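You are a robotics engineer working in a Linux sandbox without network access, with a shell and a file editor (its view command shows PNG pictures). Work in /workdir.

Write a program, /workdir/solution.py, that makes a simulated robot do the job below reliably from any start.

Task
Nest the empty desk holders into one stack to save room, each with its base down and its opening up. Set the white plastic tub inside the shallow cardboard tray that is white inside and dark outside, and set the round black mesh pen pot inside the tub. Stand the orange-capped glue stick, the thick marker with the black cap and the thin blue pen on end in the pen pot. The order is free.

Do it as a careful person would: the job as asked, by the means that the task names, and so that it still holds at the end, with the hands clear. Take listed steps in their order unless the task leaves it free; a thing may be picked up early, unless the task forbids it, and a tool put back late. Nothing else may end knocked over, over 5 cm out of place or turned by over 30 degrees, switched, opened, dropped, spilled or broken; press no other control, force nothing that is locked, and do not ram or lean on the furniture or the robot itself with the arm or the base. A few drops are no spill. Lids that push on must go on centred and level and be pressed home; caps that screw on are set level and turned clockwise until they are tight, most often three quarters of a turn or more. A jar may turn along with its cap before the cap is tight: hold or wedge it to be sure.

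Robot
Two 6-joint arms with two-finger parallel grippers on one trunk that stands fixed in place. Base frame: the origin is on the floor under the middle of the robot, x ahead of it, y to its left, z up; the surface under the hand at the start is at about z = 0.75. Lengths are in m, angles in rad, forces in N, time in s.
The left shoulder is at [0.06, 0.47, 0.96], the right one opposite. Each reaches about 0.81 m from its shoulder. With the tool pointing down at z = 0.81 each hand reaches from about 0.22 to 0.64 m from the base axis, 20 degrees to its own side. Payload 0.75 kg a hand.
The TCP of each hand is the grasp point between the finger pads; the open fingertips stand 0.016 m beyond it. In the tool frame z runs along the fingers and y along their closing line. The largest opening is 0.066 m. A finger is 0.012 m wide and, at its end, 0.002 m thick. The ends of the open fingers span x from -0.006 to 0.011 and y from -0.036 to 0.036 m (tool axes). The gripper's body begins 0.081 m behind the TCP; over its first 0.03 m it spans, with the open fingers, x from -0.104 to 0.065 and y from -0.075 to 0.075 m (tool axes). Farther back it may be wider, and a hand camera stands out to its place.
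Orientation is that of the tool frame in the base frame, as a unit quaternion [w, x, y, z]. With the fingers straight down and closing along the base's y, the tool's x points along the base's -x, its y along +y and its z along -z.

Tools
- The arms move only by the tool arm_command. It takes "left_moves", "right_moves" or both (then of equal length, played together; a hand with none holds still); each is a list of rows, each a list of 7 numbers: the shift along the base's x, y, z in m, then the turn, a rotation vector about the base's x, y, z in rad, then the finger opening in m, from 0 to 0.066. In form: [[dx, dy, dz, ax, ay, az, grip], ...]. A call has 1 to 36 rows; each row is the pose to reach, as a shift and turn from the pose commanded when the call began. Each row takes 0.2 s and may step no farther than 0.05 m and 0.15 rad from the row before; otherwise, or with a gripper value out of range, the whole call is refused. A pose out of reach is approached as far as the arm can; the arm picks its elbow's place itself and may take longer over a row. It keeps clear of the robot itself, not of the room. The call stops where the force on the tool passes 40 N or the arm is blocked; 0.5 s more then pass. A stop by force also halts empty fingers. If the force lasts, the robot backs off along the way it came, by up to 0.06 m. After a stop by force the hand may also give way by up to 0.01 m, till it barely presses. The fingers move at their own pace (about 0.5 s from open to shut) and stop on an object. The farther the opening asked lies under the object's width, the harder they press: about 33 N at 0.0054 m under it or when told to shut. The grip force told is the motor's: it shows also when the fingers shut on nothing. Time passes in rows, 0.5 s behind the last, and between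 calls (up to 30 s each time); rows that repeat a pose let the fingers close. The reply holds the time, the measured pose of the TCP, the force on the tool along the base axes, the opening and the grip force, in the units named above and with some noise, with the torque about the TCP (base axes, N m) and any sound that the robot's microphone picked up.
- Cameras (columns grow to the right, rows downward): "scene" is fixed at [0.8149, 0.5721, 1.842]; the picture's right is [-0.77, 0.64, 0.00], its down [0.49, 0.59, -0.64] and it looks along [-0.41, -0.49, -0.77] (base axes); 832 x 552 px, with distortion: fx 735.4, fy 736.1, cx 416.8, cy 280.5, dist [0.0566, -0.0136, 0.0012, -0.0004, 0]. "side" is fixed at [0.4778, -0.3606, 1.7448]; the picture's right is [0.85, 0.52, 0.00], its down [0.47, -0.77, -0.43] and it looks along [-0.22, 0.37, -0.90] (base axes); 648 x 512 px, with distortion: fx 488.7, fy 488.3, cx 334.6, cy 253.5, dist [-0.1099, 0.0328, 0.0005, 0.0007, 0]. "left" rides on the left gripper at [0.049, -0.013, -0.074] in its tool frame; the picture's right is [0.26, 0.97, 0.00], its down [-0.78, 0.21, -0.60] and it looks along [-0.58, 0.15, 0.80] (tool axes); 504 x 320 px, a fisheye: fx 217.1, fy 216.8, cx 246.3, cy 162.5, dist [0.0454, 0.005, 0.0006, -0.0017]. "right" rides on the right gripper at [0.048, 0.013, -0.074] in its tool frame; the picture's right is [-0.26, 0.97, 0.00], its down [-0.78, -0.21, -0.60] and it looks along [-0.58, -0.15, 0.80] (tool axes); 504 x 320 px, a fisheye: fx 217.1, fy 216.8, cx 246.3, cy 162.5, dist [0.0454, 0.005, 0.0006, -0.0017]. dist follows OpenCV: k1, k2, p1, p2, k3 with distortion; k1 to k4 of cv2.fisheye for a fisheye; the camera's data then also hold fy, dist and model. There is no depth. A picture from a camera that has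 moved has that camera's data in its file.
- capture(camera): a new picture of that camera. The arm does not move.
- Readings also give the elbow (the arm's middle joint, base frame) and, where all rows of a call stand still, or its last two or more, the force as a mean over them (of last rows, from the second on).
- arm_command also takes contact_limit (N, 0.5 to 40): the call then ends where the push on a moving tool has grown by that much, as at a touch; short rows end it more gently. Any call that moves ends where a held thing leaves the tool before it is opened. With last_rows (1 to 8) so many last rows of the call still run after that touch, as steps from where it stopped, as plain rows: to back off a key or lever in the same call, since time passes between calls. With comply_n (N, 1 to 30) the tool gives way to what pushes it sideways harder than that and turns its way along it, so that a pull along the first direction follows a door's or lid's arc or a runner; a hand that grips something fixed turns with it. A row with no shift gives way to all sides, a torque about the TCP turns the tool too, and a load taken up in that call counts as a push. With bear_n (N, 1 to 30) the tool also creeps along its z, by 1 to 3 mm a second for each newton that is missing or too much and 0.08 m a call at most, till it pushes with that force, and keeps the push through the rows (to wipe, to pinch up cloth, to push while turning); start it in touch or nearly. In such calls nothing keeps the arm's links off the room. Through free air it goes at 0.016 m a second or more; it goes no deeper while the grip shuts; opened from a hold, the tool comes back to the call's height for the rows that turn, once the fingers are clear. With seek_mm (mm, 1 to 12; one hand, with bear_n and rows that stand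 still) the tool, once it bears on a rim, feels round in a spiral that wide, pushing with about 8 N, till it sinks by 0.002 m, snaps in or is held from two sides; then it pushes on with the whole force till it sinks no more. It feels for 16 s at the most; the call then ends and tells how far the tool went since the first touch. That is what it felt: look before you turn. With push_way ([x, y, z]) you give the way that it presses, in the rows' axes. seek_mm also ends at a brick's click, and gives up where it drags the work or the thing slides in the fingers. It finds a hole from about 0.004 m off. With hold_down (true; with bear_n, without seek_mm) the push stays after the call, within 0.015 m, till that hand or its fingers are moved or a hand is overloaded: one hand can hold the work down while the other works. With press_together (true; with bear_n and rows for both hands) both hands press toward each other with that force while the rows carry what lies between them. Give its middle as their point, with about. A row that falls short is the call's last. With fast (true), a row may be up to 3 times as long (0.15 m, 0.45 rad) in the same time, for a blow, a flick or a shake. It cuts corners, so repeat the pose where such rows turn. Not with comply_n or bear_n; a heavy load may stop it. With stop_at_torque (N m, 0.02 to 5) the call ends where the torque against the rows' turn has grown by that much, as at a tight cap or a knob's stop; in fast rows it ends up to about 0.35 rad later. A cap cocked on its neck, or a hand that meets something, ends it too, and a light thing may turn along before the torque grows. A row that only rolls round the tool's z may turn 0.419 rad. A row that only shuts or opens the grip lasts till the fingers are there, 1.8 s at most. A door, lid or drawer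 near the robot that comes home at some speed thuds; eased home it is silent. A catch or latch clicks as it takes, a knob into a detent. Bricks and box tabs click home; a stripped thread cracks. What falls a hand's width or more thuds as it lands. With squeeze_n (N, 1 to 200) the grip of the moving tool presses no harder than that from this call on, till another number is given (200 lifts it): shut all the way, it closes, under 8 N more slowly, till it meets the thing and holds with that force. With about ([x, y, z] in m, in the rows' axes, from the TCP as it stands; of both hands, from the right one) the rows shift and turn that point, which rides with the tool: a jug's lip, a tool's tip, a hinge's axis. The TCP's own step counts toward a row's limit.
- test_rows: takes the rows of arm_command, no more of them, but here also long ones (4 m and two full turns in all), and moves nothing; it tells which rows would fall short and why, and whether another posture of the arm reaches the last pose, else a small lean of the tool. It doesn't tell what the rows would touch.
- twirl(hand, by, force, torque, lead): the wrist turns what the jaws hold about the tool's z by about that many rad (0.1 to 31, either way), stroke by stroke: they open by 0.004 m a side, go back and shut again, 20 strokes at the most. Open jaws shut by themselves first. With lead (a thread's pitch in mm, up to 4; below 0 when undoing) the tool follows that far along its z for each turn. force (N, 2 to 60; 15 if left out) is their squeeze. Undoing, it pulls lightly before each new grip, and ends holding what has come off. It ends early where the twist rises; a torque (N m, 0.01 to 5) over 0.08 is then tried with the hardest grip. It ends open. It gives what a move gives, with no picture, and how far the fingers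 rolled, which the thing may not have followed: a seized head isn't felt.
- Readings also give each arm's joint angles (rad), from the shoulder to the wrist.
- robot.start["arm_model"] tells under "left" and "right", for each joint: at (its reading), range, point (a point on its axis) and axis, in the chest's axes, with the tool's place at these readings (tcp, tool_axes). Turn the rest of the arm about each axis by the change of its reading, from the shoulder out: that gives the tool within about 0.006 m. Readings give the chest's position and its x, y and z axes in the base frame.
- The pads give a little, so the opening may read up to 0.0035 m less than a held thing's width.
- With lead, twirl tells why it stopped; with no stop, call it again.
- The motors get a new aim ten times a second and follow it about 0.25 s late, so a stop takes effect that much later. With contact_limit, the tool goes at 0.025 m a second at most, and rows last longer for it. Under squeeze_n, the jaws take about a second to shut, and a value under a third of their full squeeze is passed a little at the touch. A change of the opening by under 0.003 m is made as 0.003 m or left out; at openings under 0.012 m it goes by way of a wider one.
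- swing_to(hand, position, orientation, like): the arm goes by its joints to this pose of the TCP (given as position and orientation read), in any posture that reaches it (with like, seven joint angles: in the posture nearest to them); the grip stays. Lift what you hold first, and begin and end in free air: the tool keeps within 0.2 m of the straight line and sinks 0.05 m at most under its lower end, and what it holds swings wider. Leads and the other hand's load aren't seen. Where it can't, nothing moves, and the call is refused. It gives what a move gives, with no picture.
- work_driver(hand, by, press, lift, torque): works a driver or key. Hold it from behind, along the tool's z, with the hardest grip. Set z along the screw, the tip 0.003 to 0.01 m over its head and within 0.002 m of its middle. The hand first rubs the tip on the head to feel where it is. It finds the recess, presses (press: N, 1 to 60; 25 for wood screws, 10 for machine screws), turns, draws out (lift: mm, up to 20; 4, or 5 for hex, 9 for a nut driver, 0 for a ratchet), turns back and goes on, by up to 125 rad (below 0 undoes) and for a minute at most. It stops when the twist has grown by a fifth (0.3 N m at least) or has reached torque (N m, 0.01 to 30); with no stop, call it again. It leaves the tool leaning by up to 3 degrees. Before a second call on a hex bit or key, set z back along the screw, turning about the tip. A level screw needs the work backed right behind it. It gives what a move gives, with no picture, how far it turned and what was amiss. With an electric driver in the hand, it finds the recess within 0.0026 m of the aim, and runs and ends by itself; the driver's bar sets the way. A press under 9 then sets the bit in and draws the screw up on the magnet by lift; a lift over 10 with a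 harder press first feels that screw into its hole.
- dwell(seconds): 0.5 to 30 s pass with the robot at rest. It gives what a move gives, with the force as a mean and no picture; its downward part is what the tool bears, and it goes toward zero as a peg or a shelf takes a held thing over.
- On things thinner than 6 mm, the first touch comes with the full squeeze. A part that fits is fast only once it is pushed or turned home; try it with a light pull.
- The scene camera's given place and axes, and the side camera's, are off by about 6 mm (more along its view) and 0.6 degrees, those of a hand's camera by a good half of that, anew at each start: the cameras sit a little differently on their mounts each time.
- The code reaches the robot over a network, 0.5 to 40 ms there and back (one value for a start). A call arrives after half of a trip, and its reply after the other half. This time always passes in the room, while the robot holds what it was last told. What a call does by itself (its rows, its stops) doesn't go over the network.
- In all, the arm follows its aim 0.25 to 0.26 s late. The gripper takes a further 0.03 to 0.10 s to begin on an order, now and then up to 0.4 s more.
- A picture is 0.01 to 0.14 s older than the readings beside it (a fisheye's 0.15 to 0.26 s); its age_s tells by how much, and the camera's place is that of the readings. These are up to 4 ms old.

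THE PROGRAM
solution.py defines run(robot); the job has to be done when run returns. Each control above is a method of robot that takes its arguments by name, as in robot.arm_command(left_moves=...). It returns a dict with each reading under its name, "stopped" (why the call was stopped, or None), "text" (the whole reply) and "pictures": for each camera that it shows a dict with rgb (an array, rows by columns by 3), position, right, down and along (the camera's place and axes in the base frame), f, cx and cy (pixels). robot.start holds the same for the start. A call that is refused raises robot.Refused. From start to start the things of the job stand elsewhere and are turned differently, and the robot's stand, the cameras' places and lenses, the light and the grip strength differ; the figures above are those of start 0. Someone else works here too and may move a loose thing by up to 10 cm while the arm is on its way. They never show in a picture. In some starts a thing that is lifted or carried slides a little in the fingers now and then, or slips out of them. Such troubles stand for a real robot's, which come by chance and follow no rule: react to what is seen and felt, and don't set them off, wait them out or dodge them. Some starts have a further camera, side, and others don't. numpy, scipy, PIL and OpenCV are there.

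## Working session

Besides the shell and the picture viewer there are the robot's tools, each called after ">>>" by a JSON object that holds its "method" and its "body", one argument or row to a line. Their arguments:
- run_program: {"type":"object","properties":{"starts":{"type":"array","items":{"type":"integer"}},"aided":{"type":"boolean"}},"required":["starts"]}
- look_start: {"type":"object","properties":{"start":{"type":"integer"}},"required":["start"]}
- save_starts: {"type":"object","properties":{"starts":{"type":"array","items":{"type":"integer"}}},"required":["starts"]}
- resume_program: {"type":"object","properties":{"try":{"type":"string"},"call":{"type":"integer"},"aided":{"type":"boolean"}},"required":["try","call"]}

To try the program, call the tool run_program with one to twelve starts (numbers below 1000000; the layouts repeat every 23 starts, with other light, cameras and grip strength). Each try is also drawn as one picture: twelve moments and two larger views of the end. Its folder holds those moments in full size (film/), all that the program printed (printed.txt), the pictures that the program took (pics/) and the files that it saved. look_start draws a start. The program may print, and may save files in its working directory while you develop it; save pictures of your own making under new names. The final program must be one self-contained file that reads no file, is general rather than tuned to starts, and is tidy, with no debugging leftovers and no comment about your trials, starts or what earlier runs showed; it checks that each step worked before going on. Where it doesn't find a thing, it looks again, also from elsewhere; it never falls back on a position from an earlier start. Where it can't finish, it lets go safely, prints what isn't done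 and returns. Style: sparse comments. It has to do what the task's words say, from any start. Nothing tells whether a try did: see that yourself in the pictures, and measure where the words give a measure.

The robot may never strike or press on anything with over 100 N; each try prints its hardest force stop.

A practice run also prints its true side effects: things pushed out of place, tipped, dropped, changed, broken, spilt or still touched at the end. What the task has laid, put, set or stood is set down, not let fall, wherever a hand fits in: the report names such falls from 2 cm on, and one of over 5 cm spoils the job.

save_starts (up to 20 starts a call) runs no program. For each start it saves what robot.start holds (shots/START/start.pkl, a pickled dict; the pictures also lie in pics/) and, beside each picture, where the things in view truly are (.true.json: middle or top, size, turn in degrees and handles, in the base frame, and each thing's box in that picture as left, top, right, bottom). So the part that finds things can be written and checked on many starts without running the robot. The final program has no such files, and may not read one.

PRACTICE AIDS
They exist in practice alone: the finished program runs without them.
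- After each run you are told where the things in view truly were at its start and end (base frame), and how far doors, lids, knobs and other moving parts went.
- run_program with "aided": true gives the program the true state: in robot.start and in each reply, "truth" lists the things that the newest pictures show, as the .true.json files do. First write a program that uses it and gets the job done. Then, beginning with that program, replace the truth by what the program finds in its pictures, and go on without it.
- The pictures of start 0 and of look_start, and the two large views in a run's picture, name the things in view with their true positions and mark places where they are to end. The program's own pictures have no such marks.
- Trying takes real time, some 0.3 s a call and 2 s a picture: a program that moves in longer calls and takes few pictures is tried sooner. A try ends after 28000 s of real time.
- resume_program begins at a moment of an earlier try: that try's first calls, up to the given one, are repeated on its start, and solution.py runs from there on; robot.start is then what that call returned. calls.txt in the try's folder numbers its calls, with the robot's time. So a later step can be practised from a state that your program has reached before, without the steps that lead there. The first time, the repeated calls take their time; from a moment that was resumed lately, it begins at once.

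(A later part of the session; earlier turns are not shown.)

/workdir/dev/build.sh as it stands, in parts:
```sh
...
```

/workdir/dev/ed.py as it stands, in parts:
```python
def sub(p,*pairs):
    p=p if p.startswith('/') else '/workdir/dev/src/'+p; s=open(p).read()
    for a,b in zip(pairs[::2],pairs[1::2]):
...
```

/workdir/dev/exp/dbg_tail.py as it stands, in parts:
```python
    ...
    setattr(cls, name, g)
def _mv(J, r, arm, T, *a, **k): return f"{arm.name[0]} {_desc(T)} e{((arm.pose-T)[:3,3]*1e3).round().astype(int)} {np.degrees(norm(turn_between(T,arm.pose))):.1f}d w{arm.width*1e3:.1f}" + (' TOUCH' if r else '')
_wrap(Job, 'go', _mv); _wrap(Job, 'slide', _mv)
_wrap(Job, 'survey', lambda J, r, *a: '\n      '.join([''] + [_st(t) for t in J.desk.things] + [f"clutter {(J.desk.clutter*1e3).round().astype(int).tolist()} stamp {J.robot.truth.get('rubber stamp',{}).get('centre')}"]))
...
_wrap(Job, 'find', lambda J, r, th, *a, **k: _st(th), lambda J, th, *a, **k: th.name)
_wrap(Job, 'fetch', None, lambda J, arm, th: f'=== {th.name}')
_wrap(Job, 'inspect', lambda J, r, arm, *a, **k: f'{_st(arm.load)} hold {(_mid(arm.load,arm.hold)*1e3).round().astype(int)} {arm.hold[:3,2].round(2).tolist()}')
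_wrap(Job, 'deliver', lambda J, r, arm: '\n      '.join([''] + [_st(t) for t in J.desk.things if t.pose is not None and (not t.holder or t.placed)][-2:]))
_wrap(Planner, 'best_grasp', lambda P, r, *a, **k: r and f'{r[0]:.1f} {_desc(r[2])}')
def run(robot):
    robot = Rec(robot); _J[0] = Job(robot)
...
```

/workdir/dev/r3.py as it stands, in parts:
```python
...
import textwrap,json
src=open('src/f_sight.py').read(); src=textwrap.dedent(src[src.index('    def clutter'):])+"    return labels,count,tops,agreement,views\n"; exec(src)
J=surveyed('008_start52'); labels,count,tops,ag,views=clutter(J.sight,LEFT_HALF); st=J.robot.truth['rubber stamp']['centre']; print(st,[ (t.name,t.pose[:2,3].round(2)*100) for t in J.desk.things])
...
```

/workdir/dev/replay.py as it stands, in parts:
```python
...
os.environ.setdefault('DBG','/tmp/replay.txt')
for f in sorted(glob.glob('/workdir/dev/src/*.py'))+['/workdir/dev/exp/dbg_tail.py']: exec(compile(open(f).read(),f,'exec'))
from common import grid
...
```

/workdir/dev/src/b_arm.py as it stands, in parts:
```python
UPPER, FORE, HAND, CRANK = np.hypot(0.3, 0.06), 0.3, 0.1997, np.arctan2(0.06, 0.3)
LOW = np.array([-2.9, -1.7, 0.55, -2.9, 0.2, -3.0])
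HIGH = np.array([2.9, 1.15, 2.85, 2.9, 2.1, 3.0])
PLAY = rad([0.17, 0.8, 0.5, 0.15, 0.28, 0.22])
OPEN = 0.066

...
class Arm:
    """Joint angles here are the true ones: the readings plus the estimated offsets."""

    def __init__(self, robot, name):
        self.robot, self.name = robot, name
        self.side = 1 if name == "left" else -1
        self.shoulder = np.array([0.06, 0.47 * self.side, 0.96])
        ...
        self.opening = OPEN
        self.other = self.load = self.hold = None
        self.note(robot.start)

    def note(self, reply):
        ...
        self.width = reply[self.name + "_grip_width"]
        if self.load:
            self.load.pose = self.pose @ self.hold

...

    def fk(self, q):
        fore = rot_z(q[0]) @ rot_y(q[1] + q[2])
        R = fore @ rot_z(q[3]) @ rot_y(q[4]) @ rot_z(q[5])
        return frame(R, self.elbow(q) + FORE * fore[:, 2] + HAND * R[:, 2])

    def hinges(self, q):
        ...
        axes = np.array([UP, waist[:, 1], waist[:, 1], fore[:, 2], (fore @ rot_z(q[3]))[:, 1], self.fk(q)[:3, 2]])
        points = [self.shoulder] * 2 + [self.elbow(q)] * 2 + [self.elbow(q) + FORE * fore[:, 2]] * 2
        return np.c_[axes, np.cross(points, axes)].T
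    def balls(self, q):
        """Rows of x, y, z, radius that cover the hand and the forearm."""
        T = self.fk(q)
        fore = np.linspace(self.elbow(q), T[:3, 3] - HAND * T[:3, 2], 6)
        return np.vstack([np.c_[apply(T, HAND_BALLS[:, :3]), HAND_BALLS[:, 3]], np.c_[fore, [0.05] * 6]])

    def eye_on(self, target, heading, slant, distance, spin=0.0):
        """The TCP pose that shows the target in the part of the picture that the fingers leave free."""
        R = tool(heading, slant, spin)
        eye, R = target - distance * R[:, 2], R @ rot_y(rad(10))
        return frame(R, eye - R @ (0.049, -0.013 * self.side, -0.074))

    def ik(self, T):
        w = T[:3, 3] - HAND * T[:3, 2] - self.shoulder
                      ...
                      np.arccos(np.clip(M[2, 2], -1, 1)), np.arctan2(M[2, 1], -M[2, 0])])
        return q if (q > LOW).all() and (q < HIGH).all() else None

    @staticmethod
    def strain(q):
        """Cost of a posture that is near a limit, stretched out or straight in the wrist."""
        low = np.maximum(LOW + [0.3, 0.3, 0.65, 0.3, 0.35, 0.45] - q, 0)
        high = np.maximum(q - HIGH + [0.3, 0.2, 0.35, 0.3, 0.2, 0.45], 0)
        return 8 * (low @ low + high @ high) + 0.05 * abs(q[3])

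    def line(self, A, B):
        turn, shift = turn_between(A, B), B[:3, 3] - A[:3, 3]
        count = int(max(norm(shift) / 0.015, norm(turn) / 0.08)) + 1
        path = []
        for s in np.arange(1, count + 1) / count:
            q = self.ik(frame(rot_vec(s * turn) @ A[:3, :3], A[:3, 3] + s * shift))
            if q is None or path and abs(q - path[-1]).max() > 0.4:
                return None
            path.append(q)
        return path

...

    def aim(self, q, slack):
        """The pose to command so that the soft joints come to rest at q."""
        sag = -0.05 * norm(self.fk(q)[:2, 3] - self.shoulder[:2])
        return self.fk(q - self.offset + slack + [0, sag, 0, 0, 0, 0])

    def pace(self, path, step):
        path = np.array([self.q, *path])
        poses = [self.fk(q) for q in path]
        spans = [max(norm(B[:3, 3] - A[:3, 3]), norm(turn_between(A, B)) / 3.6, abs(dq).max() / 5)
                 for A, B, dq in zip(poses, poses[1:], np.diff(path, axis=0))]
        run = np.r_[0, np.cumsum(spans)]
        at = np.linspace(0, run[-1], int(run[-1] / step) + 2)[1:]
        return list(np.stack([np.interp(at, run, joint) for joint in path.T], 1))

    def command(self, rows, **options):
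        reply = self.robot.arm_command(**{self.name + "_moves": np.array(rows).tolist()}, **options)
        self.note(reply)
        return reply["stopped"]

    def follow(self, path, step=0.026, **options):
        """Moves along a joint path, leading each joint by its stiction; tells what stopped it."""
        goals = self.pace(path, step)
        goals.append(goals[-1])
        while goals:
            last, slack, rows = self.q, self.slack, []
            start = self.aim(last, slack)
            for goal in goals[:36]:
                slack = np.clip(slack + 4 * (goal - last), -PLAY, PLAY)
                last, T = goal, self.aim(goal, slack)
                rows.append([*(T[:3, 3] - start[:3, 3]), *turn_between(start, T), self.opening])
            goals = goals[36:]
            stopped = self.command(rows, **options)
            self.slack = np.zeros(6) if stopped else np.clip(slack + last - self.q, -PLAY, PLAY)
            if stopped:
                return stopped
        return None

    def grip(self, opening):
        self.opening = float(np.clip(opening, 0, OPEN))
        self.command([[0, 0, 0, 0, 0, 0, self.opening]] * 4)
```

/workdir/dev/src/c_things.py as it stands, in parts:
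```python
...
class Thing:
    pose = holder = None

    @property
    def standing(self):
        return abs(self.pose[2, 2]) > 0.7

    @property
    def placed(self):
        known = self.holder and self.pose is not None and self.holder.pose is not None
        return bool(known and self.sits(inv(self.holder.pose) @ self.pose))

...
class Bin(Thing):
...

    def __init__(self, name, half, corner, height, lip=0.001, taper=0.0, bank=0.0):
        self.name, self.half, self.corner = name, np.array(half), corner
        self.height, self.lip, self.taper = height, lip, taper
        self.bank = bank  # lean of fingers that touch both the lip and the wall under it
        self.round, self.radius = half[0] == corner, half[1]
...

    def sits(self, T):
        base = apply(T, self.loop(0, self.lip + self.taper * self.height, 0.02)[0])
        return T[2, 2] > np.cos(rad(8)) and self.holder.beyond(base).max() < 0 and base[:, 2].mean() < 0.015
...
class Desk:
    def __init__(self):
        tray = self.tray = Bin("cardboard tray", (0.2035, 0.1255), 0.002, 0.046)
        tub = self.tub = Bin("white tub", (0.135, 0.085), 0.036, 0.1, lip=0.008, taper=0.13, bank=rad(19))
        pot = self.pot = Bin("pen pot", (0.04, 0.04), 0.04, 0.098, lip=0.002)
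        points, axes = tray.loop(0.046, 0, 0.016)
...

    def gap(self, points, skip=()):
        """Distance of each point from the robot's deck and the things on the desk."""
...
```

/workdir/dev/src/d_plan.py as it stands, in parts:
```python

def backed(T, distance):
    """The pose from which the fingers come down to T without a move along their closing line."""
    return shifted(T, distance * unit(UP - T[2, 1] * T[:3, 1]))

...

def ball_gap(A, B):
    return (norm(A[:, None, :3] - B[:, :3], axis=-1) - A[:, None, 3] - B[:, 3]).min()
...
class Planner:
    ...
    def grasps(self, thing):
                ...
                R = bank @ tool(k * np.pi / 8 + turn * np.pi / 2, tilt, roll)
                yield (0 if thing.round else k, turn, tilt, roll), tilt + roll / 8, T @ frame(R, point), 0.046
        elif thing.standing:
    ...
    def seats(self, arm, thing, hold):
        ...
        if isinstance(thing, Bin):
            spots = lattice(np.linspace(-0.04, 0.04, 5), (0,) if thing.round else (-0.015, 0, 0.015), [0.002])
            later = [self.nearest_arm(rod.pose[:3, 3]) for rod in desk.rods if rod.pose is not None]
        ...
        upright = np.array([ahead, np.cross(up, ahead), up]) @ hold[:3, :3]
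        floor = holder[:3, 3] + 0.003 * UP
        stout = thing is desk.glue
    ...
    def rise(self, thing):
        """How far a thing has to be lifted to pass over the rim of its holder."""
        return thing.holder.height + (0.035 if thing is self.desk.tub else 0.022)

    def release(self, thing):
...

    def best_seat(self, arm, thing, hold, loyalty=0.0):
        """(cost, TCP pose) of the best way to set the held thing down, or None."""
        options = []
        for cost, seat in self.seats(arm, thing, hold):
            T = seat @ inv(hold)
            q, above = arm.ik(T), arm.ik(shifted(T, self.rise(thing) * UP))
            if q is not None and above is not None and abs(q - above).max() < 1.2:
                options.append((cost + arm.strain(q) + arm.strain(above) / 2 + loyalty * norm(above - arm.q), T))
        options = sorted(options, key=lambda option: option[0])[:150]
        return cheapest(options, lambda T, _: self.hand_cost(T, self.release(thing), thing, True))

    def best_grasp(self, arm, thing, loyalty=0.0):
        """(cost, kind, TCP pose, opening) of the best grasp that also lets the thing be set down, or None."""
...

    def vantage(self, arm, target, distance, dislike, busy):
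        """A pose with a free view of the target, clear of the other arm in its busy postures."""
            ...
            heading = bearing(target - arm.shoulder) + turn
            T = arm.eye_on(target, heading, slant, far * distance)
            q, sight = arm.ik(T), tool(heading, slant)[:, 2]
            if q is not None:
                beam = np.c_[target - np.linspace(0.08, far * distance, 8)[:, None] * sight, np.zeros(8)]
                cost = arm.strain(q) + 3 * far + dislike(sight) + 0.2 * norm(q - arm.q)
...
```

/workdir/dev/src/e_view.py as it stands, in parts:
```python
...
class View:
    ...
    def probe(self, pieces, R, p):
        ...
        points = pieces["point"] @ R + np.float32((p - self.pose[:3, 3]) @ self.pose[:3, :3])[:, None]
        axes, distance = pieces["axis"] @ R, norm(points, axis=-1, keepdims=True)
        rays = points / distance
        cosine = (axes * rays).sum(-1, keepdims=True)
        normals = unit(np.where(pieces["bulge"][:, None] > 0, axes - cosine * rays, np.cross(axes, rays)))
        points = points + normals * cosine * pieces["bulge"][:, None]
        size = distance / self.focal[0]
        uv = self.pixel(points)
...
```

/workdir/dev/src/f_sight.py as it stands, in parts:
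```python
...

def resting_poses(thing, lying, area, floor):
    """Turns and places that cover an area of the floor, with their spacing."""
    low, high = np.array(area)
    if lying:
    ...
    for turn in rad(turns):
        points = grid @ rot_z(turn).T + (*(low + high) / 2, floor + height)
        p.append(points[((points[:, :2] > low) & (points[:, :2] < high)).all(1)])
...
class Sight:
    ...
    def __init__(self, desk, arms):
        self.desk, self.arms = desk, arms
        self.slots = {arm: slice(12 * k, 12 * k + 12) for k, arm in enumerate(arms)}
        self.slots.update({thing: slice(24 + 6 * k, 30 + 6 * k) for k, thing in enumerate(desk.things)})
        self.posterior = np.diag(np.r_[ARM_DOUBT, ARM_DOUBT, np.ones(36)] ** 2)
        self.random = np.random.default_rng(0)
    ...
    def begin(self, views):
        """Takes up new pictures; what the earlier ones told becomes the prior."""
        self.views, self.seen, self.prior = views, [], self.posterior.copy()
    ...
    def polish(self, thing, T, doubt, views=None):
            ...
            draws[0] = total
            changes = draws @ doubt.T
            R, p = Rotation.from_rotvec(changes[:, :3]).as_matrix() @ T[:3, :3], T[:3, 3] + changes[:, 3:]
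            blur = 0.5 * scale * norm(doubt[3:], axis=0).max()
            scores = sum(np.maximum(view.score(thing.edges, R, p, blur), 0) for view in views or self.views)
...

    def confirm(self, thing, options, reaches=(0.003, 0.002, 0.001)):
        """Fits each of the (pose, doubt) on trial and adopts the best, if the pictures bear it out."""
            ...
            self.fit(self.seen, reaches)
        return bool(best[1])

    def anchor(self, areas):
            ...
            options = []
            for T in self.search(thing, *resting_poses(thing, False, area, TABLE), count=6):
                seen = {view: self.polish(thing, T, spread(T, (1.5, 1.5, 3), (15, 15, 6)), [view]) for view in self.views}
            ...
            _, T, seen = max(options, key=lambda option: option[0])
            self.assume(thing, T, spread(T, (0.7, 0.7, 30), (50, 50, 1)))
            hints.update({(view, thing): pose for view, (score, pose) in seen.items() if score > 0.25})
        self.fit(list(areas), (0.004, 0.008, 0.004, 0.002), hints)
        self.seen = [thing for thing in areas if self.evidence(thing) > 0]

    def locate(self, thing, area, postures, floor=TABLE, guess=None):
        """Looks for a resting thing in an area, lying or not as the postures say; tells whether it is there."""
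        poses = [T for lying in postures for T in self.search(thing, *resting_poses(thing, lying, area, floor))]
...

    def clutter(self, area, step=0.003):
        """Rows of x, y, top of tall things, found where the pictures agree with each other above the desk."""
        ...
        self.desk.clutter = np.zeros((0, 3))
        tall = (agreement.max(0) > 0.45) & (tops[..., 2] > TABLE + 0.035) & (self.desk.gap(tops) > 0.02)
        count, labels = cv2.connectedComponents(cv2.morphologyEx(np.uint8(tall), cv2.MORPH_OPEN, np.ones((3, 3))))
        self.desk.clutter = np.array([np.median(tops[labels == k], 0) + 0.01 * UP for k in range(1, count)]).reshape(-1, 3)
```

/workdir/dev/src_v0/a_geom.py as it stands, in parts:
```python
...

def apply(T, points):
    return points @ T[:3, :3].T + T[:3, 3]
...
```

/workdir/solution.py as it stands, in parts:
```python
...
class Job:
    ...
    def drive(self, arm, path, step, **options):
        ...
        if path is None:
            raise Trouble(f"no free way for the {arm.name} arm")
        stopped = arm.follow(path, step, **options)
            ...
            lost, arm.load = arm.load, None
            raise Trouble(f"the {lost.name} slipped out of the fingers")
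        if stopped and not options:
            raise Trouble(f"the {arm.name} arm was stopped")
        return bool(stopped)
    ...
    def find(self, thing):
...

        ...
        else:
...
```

View /workdir/view/a.png

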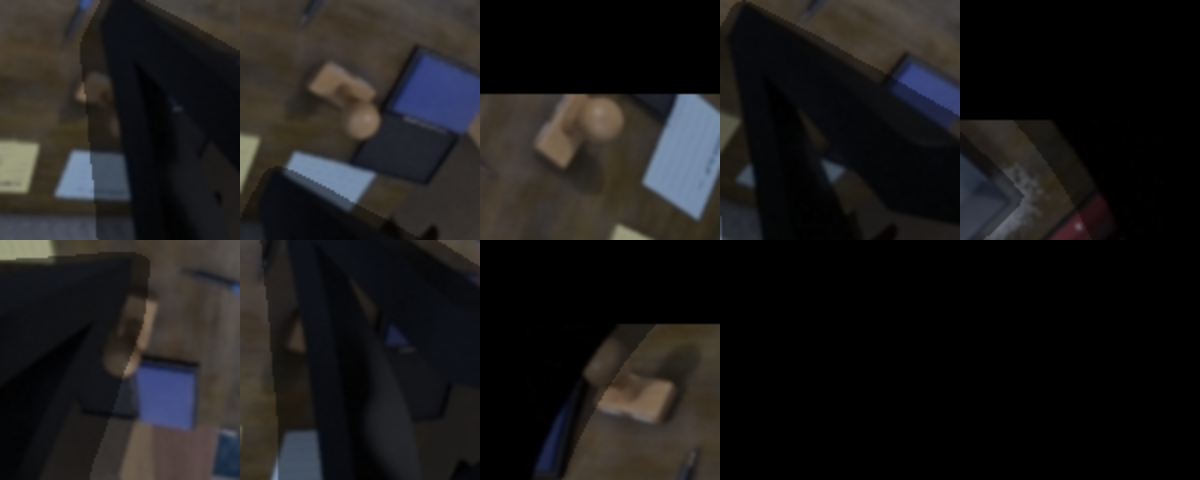

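```bash
cd /workdir/dev && cp -r src src_v1 && python3 - <<'E'
from ed import *
sub('a_geom.py','''def apply(T''','''def blend(A, B, share):
    return frame(rot_vec(share * turn_between(A, B)) @ A[:3, :3], (A + share * (B - A))[:3, 3])


def distance(A, B):
    """Shift and turn between two poses as one length."""
    return norm((B - A)[:3, 3]) + 0.08 * norm(turn_between(A, B))


def apply(T''')
sub('b_arm.py','''PLAY = rad([0.17, 0.8, 0.5, 0.15, 0.28, 0.22])
''','''PLAY = rad([0.12, 0, 0.31, 0.17, 0.21, 0.19])
GIVE = rad(0.378)  # of the shoulder, per N m
''','''    """Joint angles here are the true ones: the readings plus the estimated offsets."""
''','''    """Joint angles here are the true ones: the readings plus the estimated offsets.

    Slack is how far each joint's command is ahead of the joint, which friction holds back.
    """
''','''        self.other = self.load = self.hold = None
''','''        self.other = self.load = self.hold = self.source = None
''','''        if self.load:
            self.load.pose''','''        torque = np.cross(self.wrist(self.read) - self.shoulder, reply[self.name + "_ft_force"])
        self.slack[1] = -GIVE * rot_z(self.read[0])[:, 1] @ torque
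        if self.load:
            self.load.pose''','''    def fk(self, q):
        fore = rot_z(q[0]) @ rot_y(q[1] + q[2])
        R = fore @ rot_z(q[3]) @ rot_y(q[4]) @ rot_z(q[5])
        return frame(R, self.elbow(q) + FORE * fore[:, 2] + HAND * R[:, 2])
''','''    def wrist(self, q):
        return self.elbow(q) + FORE * (rot_z(q[0]) @ rot_y(q[1] + q[2]))[:, 2]

    def fk(self, q):
        R = rot_z(q[0]) @ rot_y(q[1] + q[2]) @ rot_z(q[3]) @ rot_y(q[4]) @ rot_z(q[5])
        return frame(R, self.wrist(q) + HAND * R[:, 2])
''','[self.elbow(q) + FORE * fore[:, 2]] * 2','[self.wrist(q)] * 2','''        T = self.fk(q)
        fore = np.linspace(self.elbow(q), T[:3, 3] - HAND * T[:3, 2], 6)
        return np.vstack([np.c_[apply(T, HAND_BALLS[:, :3]), HAND_BALLS[:, 3]], np.c_[fore, [0.05] * 6]])
''','''        hand, fore = apply(self.fk(q), HAND_BALLS[:, :3]), np.linspace(self.elbow(q), self.wrist(q), 6)
        return np.vstack([np.c_[hand, HAND_BALLS[:, 3]], np.c_[fore, [0.05] * 6]])
''','heading, slant, distance, spin=0.0','heading, slant, away, spin=0.0','target - distance * R','target - away * R',
'def ik(self, T):','def ik(self, T, leeway=0.0):',
'return q if (q > LOW).all() and (q < HIGH).all() else None','return q if (q > LOW - leeway * LEEWAY).all() and (q < HIGH + leeway * LEEWAY).all() else None',
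'HIGH = np.array([2.9, 1.15, 2.85, 2.9, 2.1, 3.0])\n','HIGH = np.array([2.9, 1.15, 2.85, 2.9, 2.1, 2.9])\nLEEWAY = np.array([0.1, 0.04, 0.15, 0.1, 0.06, 0.1])\n','0.2, -3.0])','0.2, -2.9])',
'0.35, 0.45] - q','0.35, 0.35] - q','0.2, 0.45], 0)','0.2, 0.35], 0)')
between('b_arm.py','    def line(self','    @staticmethod\n    def sweep','''    def line(self, A, B):
        count, path = int(distance(A, B) / 0.012) + 1, []
        for share in np.arange(1, count + 1) / count:
            q = self.ik(blend(A, B, share), leeway=1)
            if q is None or path and abs(q - path[-1]).max() > 0.4:
                return None
            path.append(q)
        return path

''')
between('b_arm.py','    def aim(self',None,'''    def aim(self, q, slack):
        """The joint angles to command so that the soft joints come to rest at q."""
        return q - self.offset + slack - [0, 0.047 * norm((self.wrist(q) - self.shoulder)[:2]), 0, 0, 0, 0]

    def play(self, q):
        """The slack of joints that turn backward and forward."""
        reach, low, high = norm((self.wrist(q) - self.shoulder)[:2]), -PLAY, PLAY.copy()
        low[1], high[1] = -GIVE * (2 + 4.4 * reach), GIVE * (1.15 + 2.15 * reach)
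        return low, high

    def pace(self, aims, step):
        poses = [self.fk(q) for q in aims]
        spans = [max(norm((B - A)[:3, 3]), norm(turn_between(A, B)) / 3.6, abs(dq).max() / 5)
                 for A, B, dq in zip(poses, poses[1:], np.diff(aims, axis=0))]
        run = np.r_[0, np.cumsum(spans)]
        at = np.linspace(0, run[-1], int(run[-1] / step) + 2)
        return [self.fk(q) for q in np.stack([np.interp(at, run, joint) for joint in np.transpose(aims)], 1)]

    def send(self, poses):
        """Leads the command from the first pose through the rest; tells what stopped the arm."""
        poses = poses + poses[-1:]
        for k in range(0, len(poses) - 1, 36):
            rows = [[*(T - poses[k])[:3, 3], *turn_between(poses[k], T), self.opening] for T in poses[k + 1:k + 37]]
            reply = self.robot.arm_command(**{self.name + "_moves": np.array(rows).tolist()})
            for arm in (self, self.other):
                arm.slack = arm.slack * (not reply["stopped"])
                arm.note(reply)
            if reply["stopped"]:
                return reply["stopped"]
        return None

    def follow(self, path, step):
        last = self.q
        aims = [self.aim(last, self.slack)]
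        for goal in path:
            self.slack = np.clip(self.slack + 10 * (goal - last), *self.play(goal))
            aims += [self.aim(last, self.slack), self.aim(goal, self.slack)]
            last = goal
        return self.send(self.pace(aims, step))

    def relax(self, goal):
        """Takes back the push of a move that fell short of the goal."""
        start, self.slack = self.aim(goal, np.r_[self.slack[0], self.play(goal)[1][1], self.slack[2:]]), np.zeros(6)
        self.send(self.pace([start, self.aim(self.q, self.slack)], 0.02))

    def grip(self, opening):
        self.opening = opening
        self.send([self.pose] * 4)
''')

sub('c_things.py','''    pose = holder = None
''','''    pose = holder = None
    sure = False
''','''    def __init__(self, name, half, corner, height, lip=0.001, taper=0.0, bank=0.0):
        self.name, self.half, self.corner = name, np.array(half), corner
        self.height, self.lip, self.taper = height, lip, taper
''','''    def __init__(self, name, half, corner, height, floor, lip=0.001, taper=0.0, bank=0.0):
        self.name, self.half, self.corner = name, np.array(half), corner
        self.height, self.floor, self.lip, self.taper = height, floor, lip, taper
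''','0.002, 0.046)','0.002, 0.046, 0.002)','0.036, 0.1, lip','0.036, 0.1, 0.003, lip','0.04, 0.098, lip','0.04, 0.098, 0.004, lip',
'''    @property
    def foot(self):
        return apply(self.pose, self.skin)[:, 2].min()
''','''    @property
    def foot(self):
        return apply(self.pose, self.skin)[:, 2].min()

    @property
    def top(self):
        return apply(self.pose, self.skin)[:, 2].max()
''','''    def gap(self, points, skip=()):''','''    def settled(self, thing, T):
        """The pose made level and brought to rest on the desk or in the holders under it."""
        axis = T[:3, 2]
        R = rot_vec(np.cross(axis, unit(axis * ((0, 0, 1) if abs(axis[2]) > 0.7 else (1, 1, 0))))) @ T[:3, :3]
        larger = [other for other in self.things[:min(self.things.index(thing), 3)] if other.pose is not None]
        level = TABLE + sum(other.floor for other in larger if other.beyond(apply(inv(other.pose), T[:3, 3])) < 0)
        return frame(R, (*T[:2, 3], level - (thing.skin @ R[2]).min()))

    def gap(self, points, skip=()):''')

sub('d_plan.py','def backed(T, distance):','def backed(T, length):','shifted(T, distance * unit(UP','shifted(T, length * unit(UP',
'tilt + roll / 8, T @ frame(R, point), 0.046','tilt + 3 * tilt ** 2 + roll / 8, T @ frame(R, point), 0.046',
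'(-0.015, 0, 0.015), [0.002])','(-0.015, 0, 0.015), [thing.holder.floor])','holder[:3, 3] + 0.003 * UP','holder[:3, 3] + thing.holder.floor * UP',
'''        """How far a thing has to be lifted to pass over the rim of its holder."""
        return thing.holder.height + (0.035 if thing is self.desk.tub else 0.022)
''','''        """How far above its seat a thing is clear of its holder and of what stands in it."""
        tops = [other.top for other in (thing.holder, *self.desk.contents(thing.holder)) if other is not thing]
        return max(tops) - thing.holder.pose[2, 3] + (0.04 if thing is self.desk.tub else 0.028)
''','''    def best_seat(self, arm, thing, hold, loyalty=0.0):
        """(cost, TCP pose) of the best way to set the held thing down, or None."""
        options = []
''','''    def best_seat(self, arm, thing, hold, former=None):
        """(cost, TCP pose) of the best way to set the held thing down, or None."""
        options, rise = [], self.rise(thing) * UP
''','arm.ik(shifted(T, self.rise(thing) * UP))','arm.ik(shifted(T, rise))',
'''                options.append((cost + arm.strain(q) + arm.strain(above) / 2 + loyalty * norm(above - arm.q), T))
''','''                cost += arm.strain(q) + arm.strain(above) / 2 + 0.25 * norm(above - arm.q) * bool(arm.load)
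                options.append((cost + change_cost(former, T), T))
''','def best_grasp(self, arm, thing, loyalty=0.0):','def best_grasp(self, arm, thing, former=None):','+ loyalty * norm(above - arm.q)\n','+ change_cost(former, T)\n',
'''def ball_gap(''','''def change_cost(former, T):
    return 0 if former is None else min(80 * distance(former, T), 2.5)


def ball_gap(''','arm, target, distance, dislike','arm, target, away, dislike','slant, far * distance)','slant, far * away)','0.08, far * distance, 8','0.08, far * away, 8')

sub('e_view.py','''        axes, distance = pieces["axis"] @ R, norm(points, axis=-1, keepdims=True)
        rays = points / distance
''','''        axes, away = pieces["axis"] @ R, norm(points, axis=-1, keepdims=True)
        rays = points / away
''','size = distance / self','size = away / self')

between('f_sight.py','def resting_poses','    low, high','''def changed(T, changes):
    return Rotation.from_rotvec(changes[:, :3]).as_matrix() @ T[:3, :3], T[:3, 3] + changes[:, 3:]


def resting_poses(thing, lying, area):
    """Turns and places that cover an area of the desk, with their spacing."""
''')
sub('f_sight.py','(*(low + high) / 2, floor + height)','(*(low + high) / 2, TABLE + height + 0.002)','resting_poses(thing, False, area, TABLE)','resting_poses(thing, False, area)',
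'''            changes = draws @ doubt.T
            R, p = Rotation.from_rotvec(changes[:, :3]).as_matrix() @ T[:3, :3], T[:3, 3] + changes[:, 3:]
''','''            R, p = changed(T, draws @ doubt.T)
''','''            self.assume(thing, T, spread(T, (0.7, 0.7, 30), (50, 50, 1)))
''','''            self.assume(thing, shifted(T, -0.002 * UP), spread(T, (0.7, 0.7, 30), (50, 50, 1)))
''','''        self.seen = [thing for thing in areas if self.evidence(thing) > 0]
''','''        self.seen = [thing for thing in areas if self.evidence(thing) > 0]
        for thing in areas:
            thing.sure = thing in self.seen
''','def confirm(self, thing, options, reaches=(0.003, 0.002, 0.001)):','def confirm(self, thing, options, reaches=(0.005, 0.0025, 0.001)):',
'''        return bool(best[1])
''','''        thing.sure = bool(best[1])
        return thing.sure
''','''        self.desk.clutter = np.array([np.median(tops[labels == k], 0) + 0.01 * UP for k in range(1, count)]).reshape(-1, 3)
''','''        blobs = [labels == k for k in range(1, count) if agreement[:, labels == k].max() > 0.75]
        self.desk.clutter = np.array([np.median(tops[blob], 0) + 0.01 * UP for blob in blobs]).reshape(-1, 3)
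''','TABLE + 0.035) & (self','TABLE + 0.044) & (self')
between('f_sight.py','    def locate(self','    def clutter','''    def resting(self, thing, area, postures, guess=None):
        """Likely (pose, doubt) of a thing that rests in an area, lying or not as the postures say."""
        guesses = [] if guess is None else [guess]
        poses = [T for lying in postures for T in self.search(thing, *resting_poses(thing, lying, area))]
        scored = []
        for T in (self.desk.settled(thing, T) for T in guesses + poses):
            turn = 0 if thing.round and abs(T[2, 2]) > 0.7 else 4
            scored.append(self.polish(thing, T, spread(T, (0, 0, turn), (5, 5, 0) if thing.round else (9, 9, 0))))
        scored.sort(key=lambda option: -option[0])
        poses = guesses + [T for score, T in scored[:3] if score > scored[0][0] / 2]
        return [(T, spread(T, (0.7, 0.7, 5), (10, 10, 1))) for T in (self.desk.settled(thing, T) for T in poses)]

    def leaning(self, rod):
        """Likely (pose, doubt) of a stick that stands in the pot."""
        pot, count = rod.holder, 30000
        feet, tops = (np.sqrt(self.random.random((count, 1))) * (pot.radius - pot.lip - rod.radius)
                      * unit(self.random.normal(size=(count, 3)) * (1, 1, 0)) for _ in range(2))
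        axes = unit(tops - feet + (pot.height - pot.floor) * UP)
        R = Rotation.from_rotvec(unit(np.cross(UP, axes)) * np.arccos(axes[:, 2:])).as_matrix()
        p = pot.pose[:3, 3] + feet + pot.floor * UP + axes * rod.length / 2
        poses = [rod.pose] * rod.placed
        for turn in [0, np.pi] if not poses else [np.pi * (rod.pose[2, 2] < 0)]:
            found = self.search(rod, R @ rot_y(turn), p, 0.003, count=2)
            poses += [self.polish(rod, T, spread(T, (2, 2, 0), (2, 2, 1)))[1] for T in found]
        return [(T, spread(T, (3, 3, 1), (3, 3, 1.5))) for T in poses]

    def gripped(self, arm):
        """Likely (pose, doubt) of a load, which may have turned or slid between the pads."""
        thing, rod = arm.load, isinstance(arm.load, Rod)
        near = spread(thing.pose, (1.5, 7, 1.5) if rod else (5, 6, 2), (5, 1, 5), arm.pose)
        wide = spread(thing.pose, (2, 18, 2) if rod else (7, 12, 2), (8 if thing.round else 35, 1, 8), arm.pose)
        found = self.search(thing, *changed(thing.pose, self.random.normal(size=(6000, 6)) @ wide.T), 0.004, count=1)
        return [(T, near) for T in (thing.pose, self.polish(thing, thing.pose, near)[1],
                                    self.polish(thing, found[0], near / 2)[1])]

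''')
E
cat > src/g_job.py <<'E'


WHOLE_DESK = ((0.18, -0.6), (0.74, 0.6))
LEFT_HALF = ((0.18, -0.1), (0.74, 0.58))
RIGHT_HALF = ((0.18, -0.6), (0.72, 0.05))
# x and y of the spot looked at, heading, slant, distance, spin
SURVEY = {
    "right": [(0.32, -0.25, 0, 0, 0.42, 0), (0.52, -0.22, 0, 22, 0.44, 0), (0.42, -0.28, 0, 5, 0.42, 80),
              (0.43, -0.05, 80, 25, 0.44, 0), (0.45, -0.15, 40, 30, 0.42, -80)],
    "left": [(0.25, 0.24, 0, 0, 0.38, 0), (0.4, 0.26, 0, 10, 0.4, 0), (0.54, 0.24, 0, 25, 0.38, 0),
             (0.44, 0.36, 0, 8, 0.36, 80), (0.42, 0.14, -40, 15, 0.36, -50), (0.42, -0.08, -80, 35, 0.46, 0),
             (0.52, 0.14, -30, 30, 0.38, 150), (0.45, 0.36, 90, 25, 0.34, 0), (0.3, 0.24, 180, 22, 0.32, 180)]}
ATTEMPTS = 6


def around(T, reach):
    return T[:2, 3] - reach, T[:2, 3] + reach


class Job:
    def __init__(self, robot):
        self.robot, self.desk = robot, Desk()
        self.arms = left, right = Arm(robot, "left"), Arm(robot, "right")
        left.other, right.other = right, left
        self.planner, self.sight = Planner(self.desk, self.arms), Sight(self.desk, self.arms)

    def drive(self, arm, path, step):
        if path is None:
            raise Trouble(f"no free way for the {arm.name} arm")
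        stopped = arm.follow(path, step)
        for hand in self.arms:
            if hand.load and hand.width < hand.load.thinnest:
                lost, hand.load = hand.load, None
                lost.pose, lost.sure = self.desk.settled(lost, lost.pose), False
                self.withdraw(hand)
                raise Trouble(f"the {lost.name} slipped out of the fingers")
        if stopped:
            raise Trouble(f"the {arm.name} arm was stopped")

    def go(self, arm, T):
        self.drive(arm, self.planner.route(arm, T), 0.02 if arm.load else 0.028)

    def slide(self, arm, T, step=0.012):
        self.drive(arm, arm.line(arm.pose, T), step)

    def advance(self, arm, T, stride):
        """Goes straight toward T, stride by stride; tells whether something held the hand back."""
        start = arm.pose
        count = int(distance(start, T) / stride) + 1
        for goal in (blend(start, T, (k + 1) / count) for k in range(count)):
            self.slide(arm, goal, stride / 3)
            if (arm.pose - goal)[2, 3] > 0.006:
                arm.relax(arm.ik(goal, leeway=1))
                return True
        return False

    def withdraw(self, arm):
        T = arm.pose
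        ways = (arm.line(T, shifted(T, length * way)) for length in (0.07, 0.05, 0.03)
                for way in ((backed(T, 1) - T)[:3, 3], -T[:3, 2]))
        self.drive(arm, next(filter(None, ways), None), 0.012)

    def park(self, arm):
        T = frame(tool(0), (0.3, 0.52 * arm.side, 1.08))
        if distance(arm.pose, T) > 0.03:
            self.go(arm, T)

    def picture(self, arm):
        return View(self.robot.capture(camera=arm.name)["pictures"][arm.name], arm)

    def scan(self, spin=0):
        """Pictures the whole desk from both hands."""
        views = []
        self.park(self.arms[0])
        for arm in self.arms[::-1]:
            arm.opening = OPEN
            for x, y, heading, slant, away, turn in SURVEY[arm.name]:
                T = arm.eye_on(np.array([x, y, TABLE]), rad(heading), rad(slant), away, rad(turn + spin))
                if arm.ik(T) is not None:
                    self.go(arm, T)
                    views.append(self.picture(arm))
            self.park(arm)
        self.sight.begin(views)

    def look_round(self, point):
        """Pictures a place from several sides with a free hand."""
        spot, views = np.array([*point[:2], TABLE + 0.04]), []
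        arm = min(self.arms, key=lambda hand: (bool(hand.load), norm(spot - hand.shoulder)))
        if not arm.other.load:
            self.park(arm.other)
        arm.opening = OPEN

        def dislike(way):
            nearness = [max(1 - norm(way - unit(spot - view.pose[:3, 3])) / 0.6, 0) for view in views]
            return 6 * sum(nearness) - 3 * way[2] ** 2 + self.sight.random.random()

        for _ in range(4):
            T = self.planner.vantage(arm, spot, 0.33, dislike, [arm.other.q])
            if T is not None:
                self.go(arm, T)
            views.append(self.picture(arm))
        self.sight.begin(views)

    def survey(self):
        desk = self.desk
        for spin in (0, -25):
            self.scan(spin)
            self.sight.anchor({desk.tray: ((0.25, -0.4), (0.7, 0.4)), desk.tub: RIGHT_HALF})
            if desk.tray.sure and desk.tub.sure:
                break
            desk.tray.pose = desk.tub.pose = None
            self.sight = Sight(desk, self.arms)
        else:
            raise Trouble("the tray and the tub weren't found")
        for thing in (*desk.rods, desk.pot):
            self.sight.confirm(thing, self.sight.resting(thing, LEFT_HALF, [thing in desk.rods[1:]]))
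        self.sight.clutter(LEFT_HALF)

    def adopt(self, thing, options):
        """Moves a thing, with what it holds, to the option that the pictures bear out, if there is one."""
        old, inside = thing.pose, self.desk.contents(thing)
        if self.sight.confirm(thing, options) and inside and norm((thing.pose - old)[:2, 3]) > 0.012:
            for content in inside:
                content.pose = shifted(content.pose, (thing.pose - old)[:3, 3] * (1, 1, 0))
        return thing.sure

    def track(self, thing):
        """Tells whether the newest pictures show the thing near where it was."""
        if isinstance(thing, Rod) and thing.placed:
            return self.adopt(thing, self.sight.leaning(thing))
        return self.adopt(thing, self.sight.resting(thing, around(thing.pose, 0.12), [not thing.standing], thing.pose))

    def seek(self, thing, area):
        """Tells whether the newest pictures show the thing in an area, in any posture."""
        desk = self.desk
        postures = [False] * (thing not in desk.rods[1:]) + [True] * thing.round
        options = self.sight.resting(thing, area, postures)
        if isinstance(thing, Rod) and desk.pot.pose is not None and (not desk.pot.placed or self.track(desk.pot)):
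            options += self.sight.leaning(thing)
        return self.adopt(thing, options)

    def find(self, thing):
        if thing.pose is not None:
            self.look_round(thing.pose[:3, 3])
            if self.seek(thing, around(thing.pose, 0.2)):
                return
        if not any(arm.load for arm in self.arms):
            self.scan(self.sight.random.uniform(-30, 30))
            if self.seek(thing, WHOLE_DESK):
                return
        raise Trouble(f"the {thing.name} wasn't found")

    def choose_grasp(self, thing):
        """The arm, TCP pose and opening; the farther arm helps out where the nearer one has no good grasp."""
        near, options = self.planner.nearest_arm(thing.pose[:3, 3]), []
        for arm in (near, near.other):
            grasp = None if options and options[0][0] < 4 else self.planner.best_grasp(arm, thing)
            if grasp:
                options.append((grasp[0] + (arm is not near), arm, *grasp[2:]))
        if not options:
            raise Trouble(f"the {thing.name} is out of reach")
        return min(options, key=lambda option: option[0])[1:]

    def approach(self, thing):
        """Brings an open hand just above the thing, looking twice on the way; gives the arm and its grasp."""
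        for _ in range(4):
            arm, T, arm.opening = self.choose_grasp(thing)
            if ball_gap(arm.other.balls(arm.other.q), arm.balls(arm.ik(backed(T, 0.06)))) < 0.08:
                self.park(arm.other)
            for height, move in ((0.06, self.go), (0.038, self.slide)):
                move(arm, backed(T, height))
                self.sight.begin([self.picture(arm)])
                if not self.track(thing):
                    self.withdraw(arm)
                    raise Trouble(f"the {thing.name} isn't where it was")
                grasp = self.planner.best_grasp(arm, thing, T)
                if not grasp or distance(T, grasp[2]) > 0.02:
                    self.withdraw(arm)
                    break
                T = grasp[2]
            else:
                return arm, T
        raise Trouble(f"the {thing.name} wasn't seen steadily")

    def fetch(self, thing):
        arm, T = self.approach(thing)
        opening = arm.opening
        self.slide(arm, backed(T, 0.03), 0.006)
        blocked = self.advance(arm, backed(T, 0.0 if thing.standing else 0.008), 0.016)
        if not blocked and not thing.standing:
            self.advance(arm, backed(T, -0.02), 0.007)
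        if not blocked:
            arm.grip(0)
        if blocked or not thing.thinnest < arm.width < thing.thinnest + 0.012:
            thing.sure = False
            arm.grip(opening)
            self.withdraw(arm)
            raise Trouble(f"the fingers missed the {thing.name}")
        arm.load, arm.hold, arm.source = thing, thing.centred(inv(arm.pose) @ thing.pose), arm.pose
        self.slide(arm, self.planner.lift(arm))
        return arm

    def watch(self, arm, seat):
        """Brings the other hand's camera to where it sees the load above its holder, from the side."""
        thing = arm.load
        busy = [arm.q, arm.ik(seat), arm.ik(shifted(seat, self.planner.rise(thing) * UP))]
        target = (seat @ arm.hold)[:3, 3] * (1, 1, 0) + (0.9 if isinstance(thing, Rod) else 0.86) * UP
        T = self.planner.vantage(arm.other, target, 0.36 if thing is self.desk.tub else 0.26,
                                 lambda way: 3 - 3 * abs(way @ seat[:3, 1]) + 4 * abs(way[2] + 0.65), busy)
        arm.other.opening = OPEN
        if T is not None and distance(T, arm.other.pose) > 0.03:
            self.go(arm.other, T)

    def inspect(self, arm):
        """Measures with both cameras where the holder is and how the load sits in the fingers."""
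        thing = arm.load
        self.sight.begin([self.picture(hand) for hand in self.arms])
        if self.track(thing.holder):
            for rod in self.desk.contents(thing.holder):
                if rod is not thing and rod.top > thing.holder.top + 0.015:
                    self.track(rod)
        if self.sight.confirm(thing, self.sight.gripped(arm)):
            arm.hold = inv(arm.pose) @ thing.pose

    def seat(self, arm, former=None):
        best = self.planner.best_seat(arm, arm.load, arm.hold, former)
        if not best:
            raise Trouble(f"no way to set the {arm.load.name} into the {arm.load.holder.name}")
        return best[1]

    def line_up(self, arm):
        """Brings the load just above its holder, looking twice on the way; gives the TCP pose at its seat."""
        thing, T = arm.load, self.seat(arm)
        for _ in range(4):
            self.watch(arm, T)
            for drop, move in ((0, self.go), (0.016, self.slide)):
                move(arm, shifted(T, (self.planner.rise(thing) - drop) * UP))
                self.inspect(arm)
                if not thing.holder.sure:
                    raise Trouble(f"the {thing.holder.name} isn't where it was")
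                aimed, T = T, self.seat(arm, T)
                if distance(aimed, T) > 0.02:
                    break
            else:
                return T
        raise Trouble(f"the {thing.name} wasn't lined up")

    def deliver(self, arm):
        thing, T = arm.load, self.line_up(arm)
        above = shifted(T, (self.planner.rise(thing) - 0.018) * UP)
        self.slide(arm, above, 0.006)
        touched = self.advance(arm, shifted(T, 0.008 * UP), 0.02) or self.advance(arm, shifted(T, -0.024 * UP), 0.007)
        self.inspect(arm)
        if not (touched and thing.placed):
            self.slide(arm, above)
            raise Trouble(f"the {thing.name} didn't come to rest in the {thing.holder.name}")
        self.let_go(arm)
        self.sight.begin([self.picture(hand) for hand in self.arms])
        self.track(thing.holder)
        self.track(thing)

    def let_go(self, arm):
        thing, arm.load = arm.load, None
        arm.grip(self.planner.release(thing))
        self.withdraw(arm)

    def put_back(self, arm):
        self.go(arm, shifted(arm.source, 0.04 * UP))
        self.advance(arm, shifted(arm.source, -0.015 * UP), 0.01)
        arm.load.sure = False
        self.let_go(arm)

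    def place(self, thing):
        """Works on one thing until it is seen in its holder."""
        for attempt in range(ATTEMPTS):
            try:
                arm = next((arm for arm in self.arms if arm.load is thing), None)
                if arm and attempt % 3 == 2:
                    arm = self.put_back(arm)
                for each in [thing.holder] + [thing] * (not arm):
                    if not each.sure:
                        self.find(each)
                if arm or not thing.placed:
                    self.deliver(arm or self.fetch(thing))
                if thing.sure and thing.placed:
                    return
            except Trouble as trouble:
                print(f"Trying again: {trouble}.")

    def review(self):
        """Looks at the stack from several sides and follows up every thing in it."""
        self.look_round(self.desk.pot.pose[:3, 3])
        for thing in self.desk.things:
            if thing is self.desk.tray or thing.placed:
                self.track(thing)

    def unfinished(self):
        return [thing for thing in self.desk.things[1:] if not (thing.sure and thing.placed)]

    def run(self):
        try:
            self.survey()
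            for _ in range(2):
                for thing in self.unfinished():
                    self.place(thing)
                    for arm in self.arms:
                        if arm.load:
                            self.put_back(arm)
                self.review()
                if not self.unfinished():
                    break
            for arm in self.arms:
                self.park(arm)
        except Trouble as trouble:
            print(f"Stopping: {trouble}.")
        for thing in self.unfinished():
            print(f"Not done: the {thing.name} isn't seen in the {thing.holder.name}.")


def run(robot):
    Job(robot).run()
E
python3 - <<'E'
import sys; sys.path.insert(0,'/workdir/dev')
from ed import *
sub('c_things.py','''    def sits(self, T):
        base =''','''    def centred(self, hold):
        """Its pose in the tool frame once the fingers have brought it into their middle."""
        rim = apply(hold, self.loop(self.height - 0.01, self.lip / 2, 0.004)[0])
        return shifted(hold, -rim[norm(rim, axis=1).argmin()] * (0, 1, 0))

    def sits(self, T):
        base =''','''    def sits(self, T):
        ends =''','''    @staticmethod
    def centred(hold):
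        axis = hold[:3, 2]
        return frame(rot_vec(np.cross(axis, unit(axis * (1, 0, 1)))) @ hold[:3, :3], hold[:3, 3] * (1, 0, 1))

    def sits(self, T):
        ends =''')
sub('f_sight.py','''        self.desk, self.arms = desk, arms
''','''        self.desk, self.arms = desk, arms
        for arm in arms:
            arm.offset, arm.mount = np.zeros(6), np.eye(4)
''')
sub('/workdir/dev/exp/dbg_tail.py',"_wrap(Job, 'go', _mv); _wrap(Job, 'slide', _mv)","""_wrap(Job, 'go', _mv); _wrap(Job, 'advance', _mv)
_sl = Job.slide; _wrap(Job, 'slide', _mv); _sv = Job.slide; _adv = Job.advance; _lag = []
def _quiet(J, arm, T, *a): _sl(J, arm, T, *a); _lag.append(round((arm.pose - T)[2, 3] * 1e3))
def _advance(J, arm, T, stride):
    Job.slide = _quiet; _lag.clear()
    try: return _adv(J, arm, T, stride)
    finally: Job.slide = _sv
Job.advance = _advance""","+ (' TOUCH' if r else '')","+ (' TOUCH' if r else '') + (f' lag{_lag}' if r is not None else '')","lambda J, arm, th: f'=== {th.name}')","lambda J, th: f'=== {th.name}')\n_wrap(Job, 'review', None, lambda J: '===')\n_wrap(Job, 'seek', lambda J, r, th, *a, **k: f'{r} {_st(th)}')",
"""_wrap(Job, 'deliver', lambda J, r, arm: '\\n      '.join([''] + [_st(t) for t in J.desk.things if t.pose is not None and (not t.holder or t.placed)][-2:]))\n""","_wrap(Job, 'place'); _wrap(Job, 'deliver')\n",
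"f'{_st(arm.load)} hold","f'{arm.load.sure} {_st(arm.load)} hold")
E
cd /workdir/dev && ./build.sh
```

```text
1414 ../solution.py
```

```bash
cd /workdir/dev && python3 - <<'E'
from ed import *
between('b_arm.py','    def relax(self','    def grip(','''    def relax(self):
        """Takes back the push of a move that fell short."""
        self.slack = np.zeros(6)
        self.send(self.pace([self.aimed, self.aim(self.q, self.slack)], 0.02))

''')
sub('b_arm.py','''            last = goal
        return''','''            last = goal
        self.aimed = aims[-1]
        return''','self.hold = self.source = None','self.hold = self.source = self.aimed = None')
sub('g_job.py','arm.relax(arm.ik(goal, leeway=1))','arm.relax()','''        if self.track(thing.holder):
            for rod in self.desk.contents(thing.holder):
                if rod is not thing and rod.top > thing.holder.top + 0.015:
                    self.track(rod)
''','''        self.track(thing.holder)
''','''        self.look_round(self.desk.pot.pose[:3, 3])
''','''        self.look_round((self.desk.pot if self.desk.pot.placed else self.desk.tub).pose[:3, 3])
''')
E
./build.sh && timeout 200 python3 replay.py 010_start70 && tail -n 22 /tmp/replay.txt | cut -c1-170
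```

```text
1412 ../solution.py
 19  go l [ 420  327 1029] h58 t12 camhi e[ 2 -1 -1] 0.7d w65.9 
 21  go l [ 397  206 1022] h-82 t11 camhi e[ 1  2 -1] 0.8d w65.9 
 23  go l [ 400  108 1080] h-80 t25 camlow e[-1  0  3] 0.6d w65.9 
 25  go l [358 200 997] h-22 t39 camhi e[-1 -2  2] 0.6d w65.9 
 28  go l [437 283 999] h90 t15 camlow e[1 0 0] 0.2d w65.9 
 30  go l [422 253 958] h180 t32 camhi e[ 1 -3  1] 0.2d w65.9 
 32  go l [ 300  520 1080] h0 t0 camlow e[-1  0 -6] 0.7d w65.9 
 32 survey 
      cardboard tray @[ 412 -127  773] lean 0 sup 2.47/2.76 err [ 3 -3  0] tilt 0 (old 24)
      white tub @[ 313 -398  800] lean 0 sup 1.96/2.11 err [ 0 -1  0] tilt 0
      pen pot @[292 209 798] lean 1 sup 0.85/1.05 err [ 7 -3 -1] tilt 0
      glue stick @[508 133 798] lean 0 sup 5.40/6.92 err [ 6 -4  0] tilt 0
      marker @[570  47 759] lean 89 sup 6.92/7.41 err [ 4 -3  0] tilt 0
      blue pen @[452 197 755] lean 90 sup 8.90/9.37 err [ 7 -5  0] tilt 0
      clutter [[510, 260, 832]] stamp [0.499, 0.266, 0.789] 
 32  fetch === white tub
 32   best_grasp 1.9 [ 310 -475  841] h88 t19 camhi 
 33   go r [ 309 -494  898] h88 t19 camhi e[ 0 -1 -2] 0.8d w45.9 
 34   track True white tub @[ 313 -399  800] lean 0 sup 0.28/0.42 err [ 0 -2  0] tilt 0 
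 34   best_grasp 2.1 [ 309 -477  841] h87 t19 camlow 
 35   slide r [ 308 -489  876] h87 t19 camlow e[0 0 0] 0.6d w45.9 
 35 diverged at 36
```

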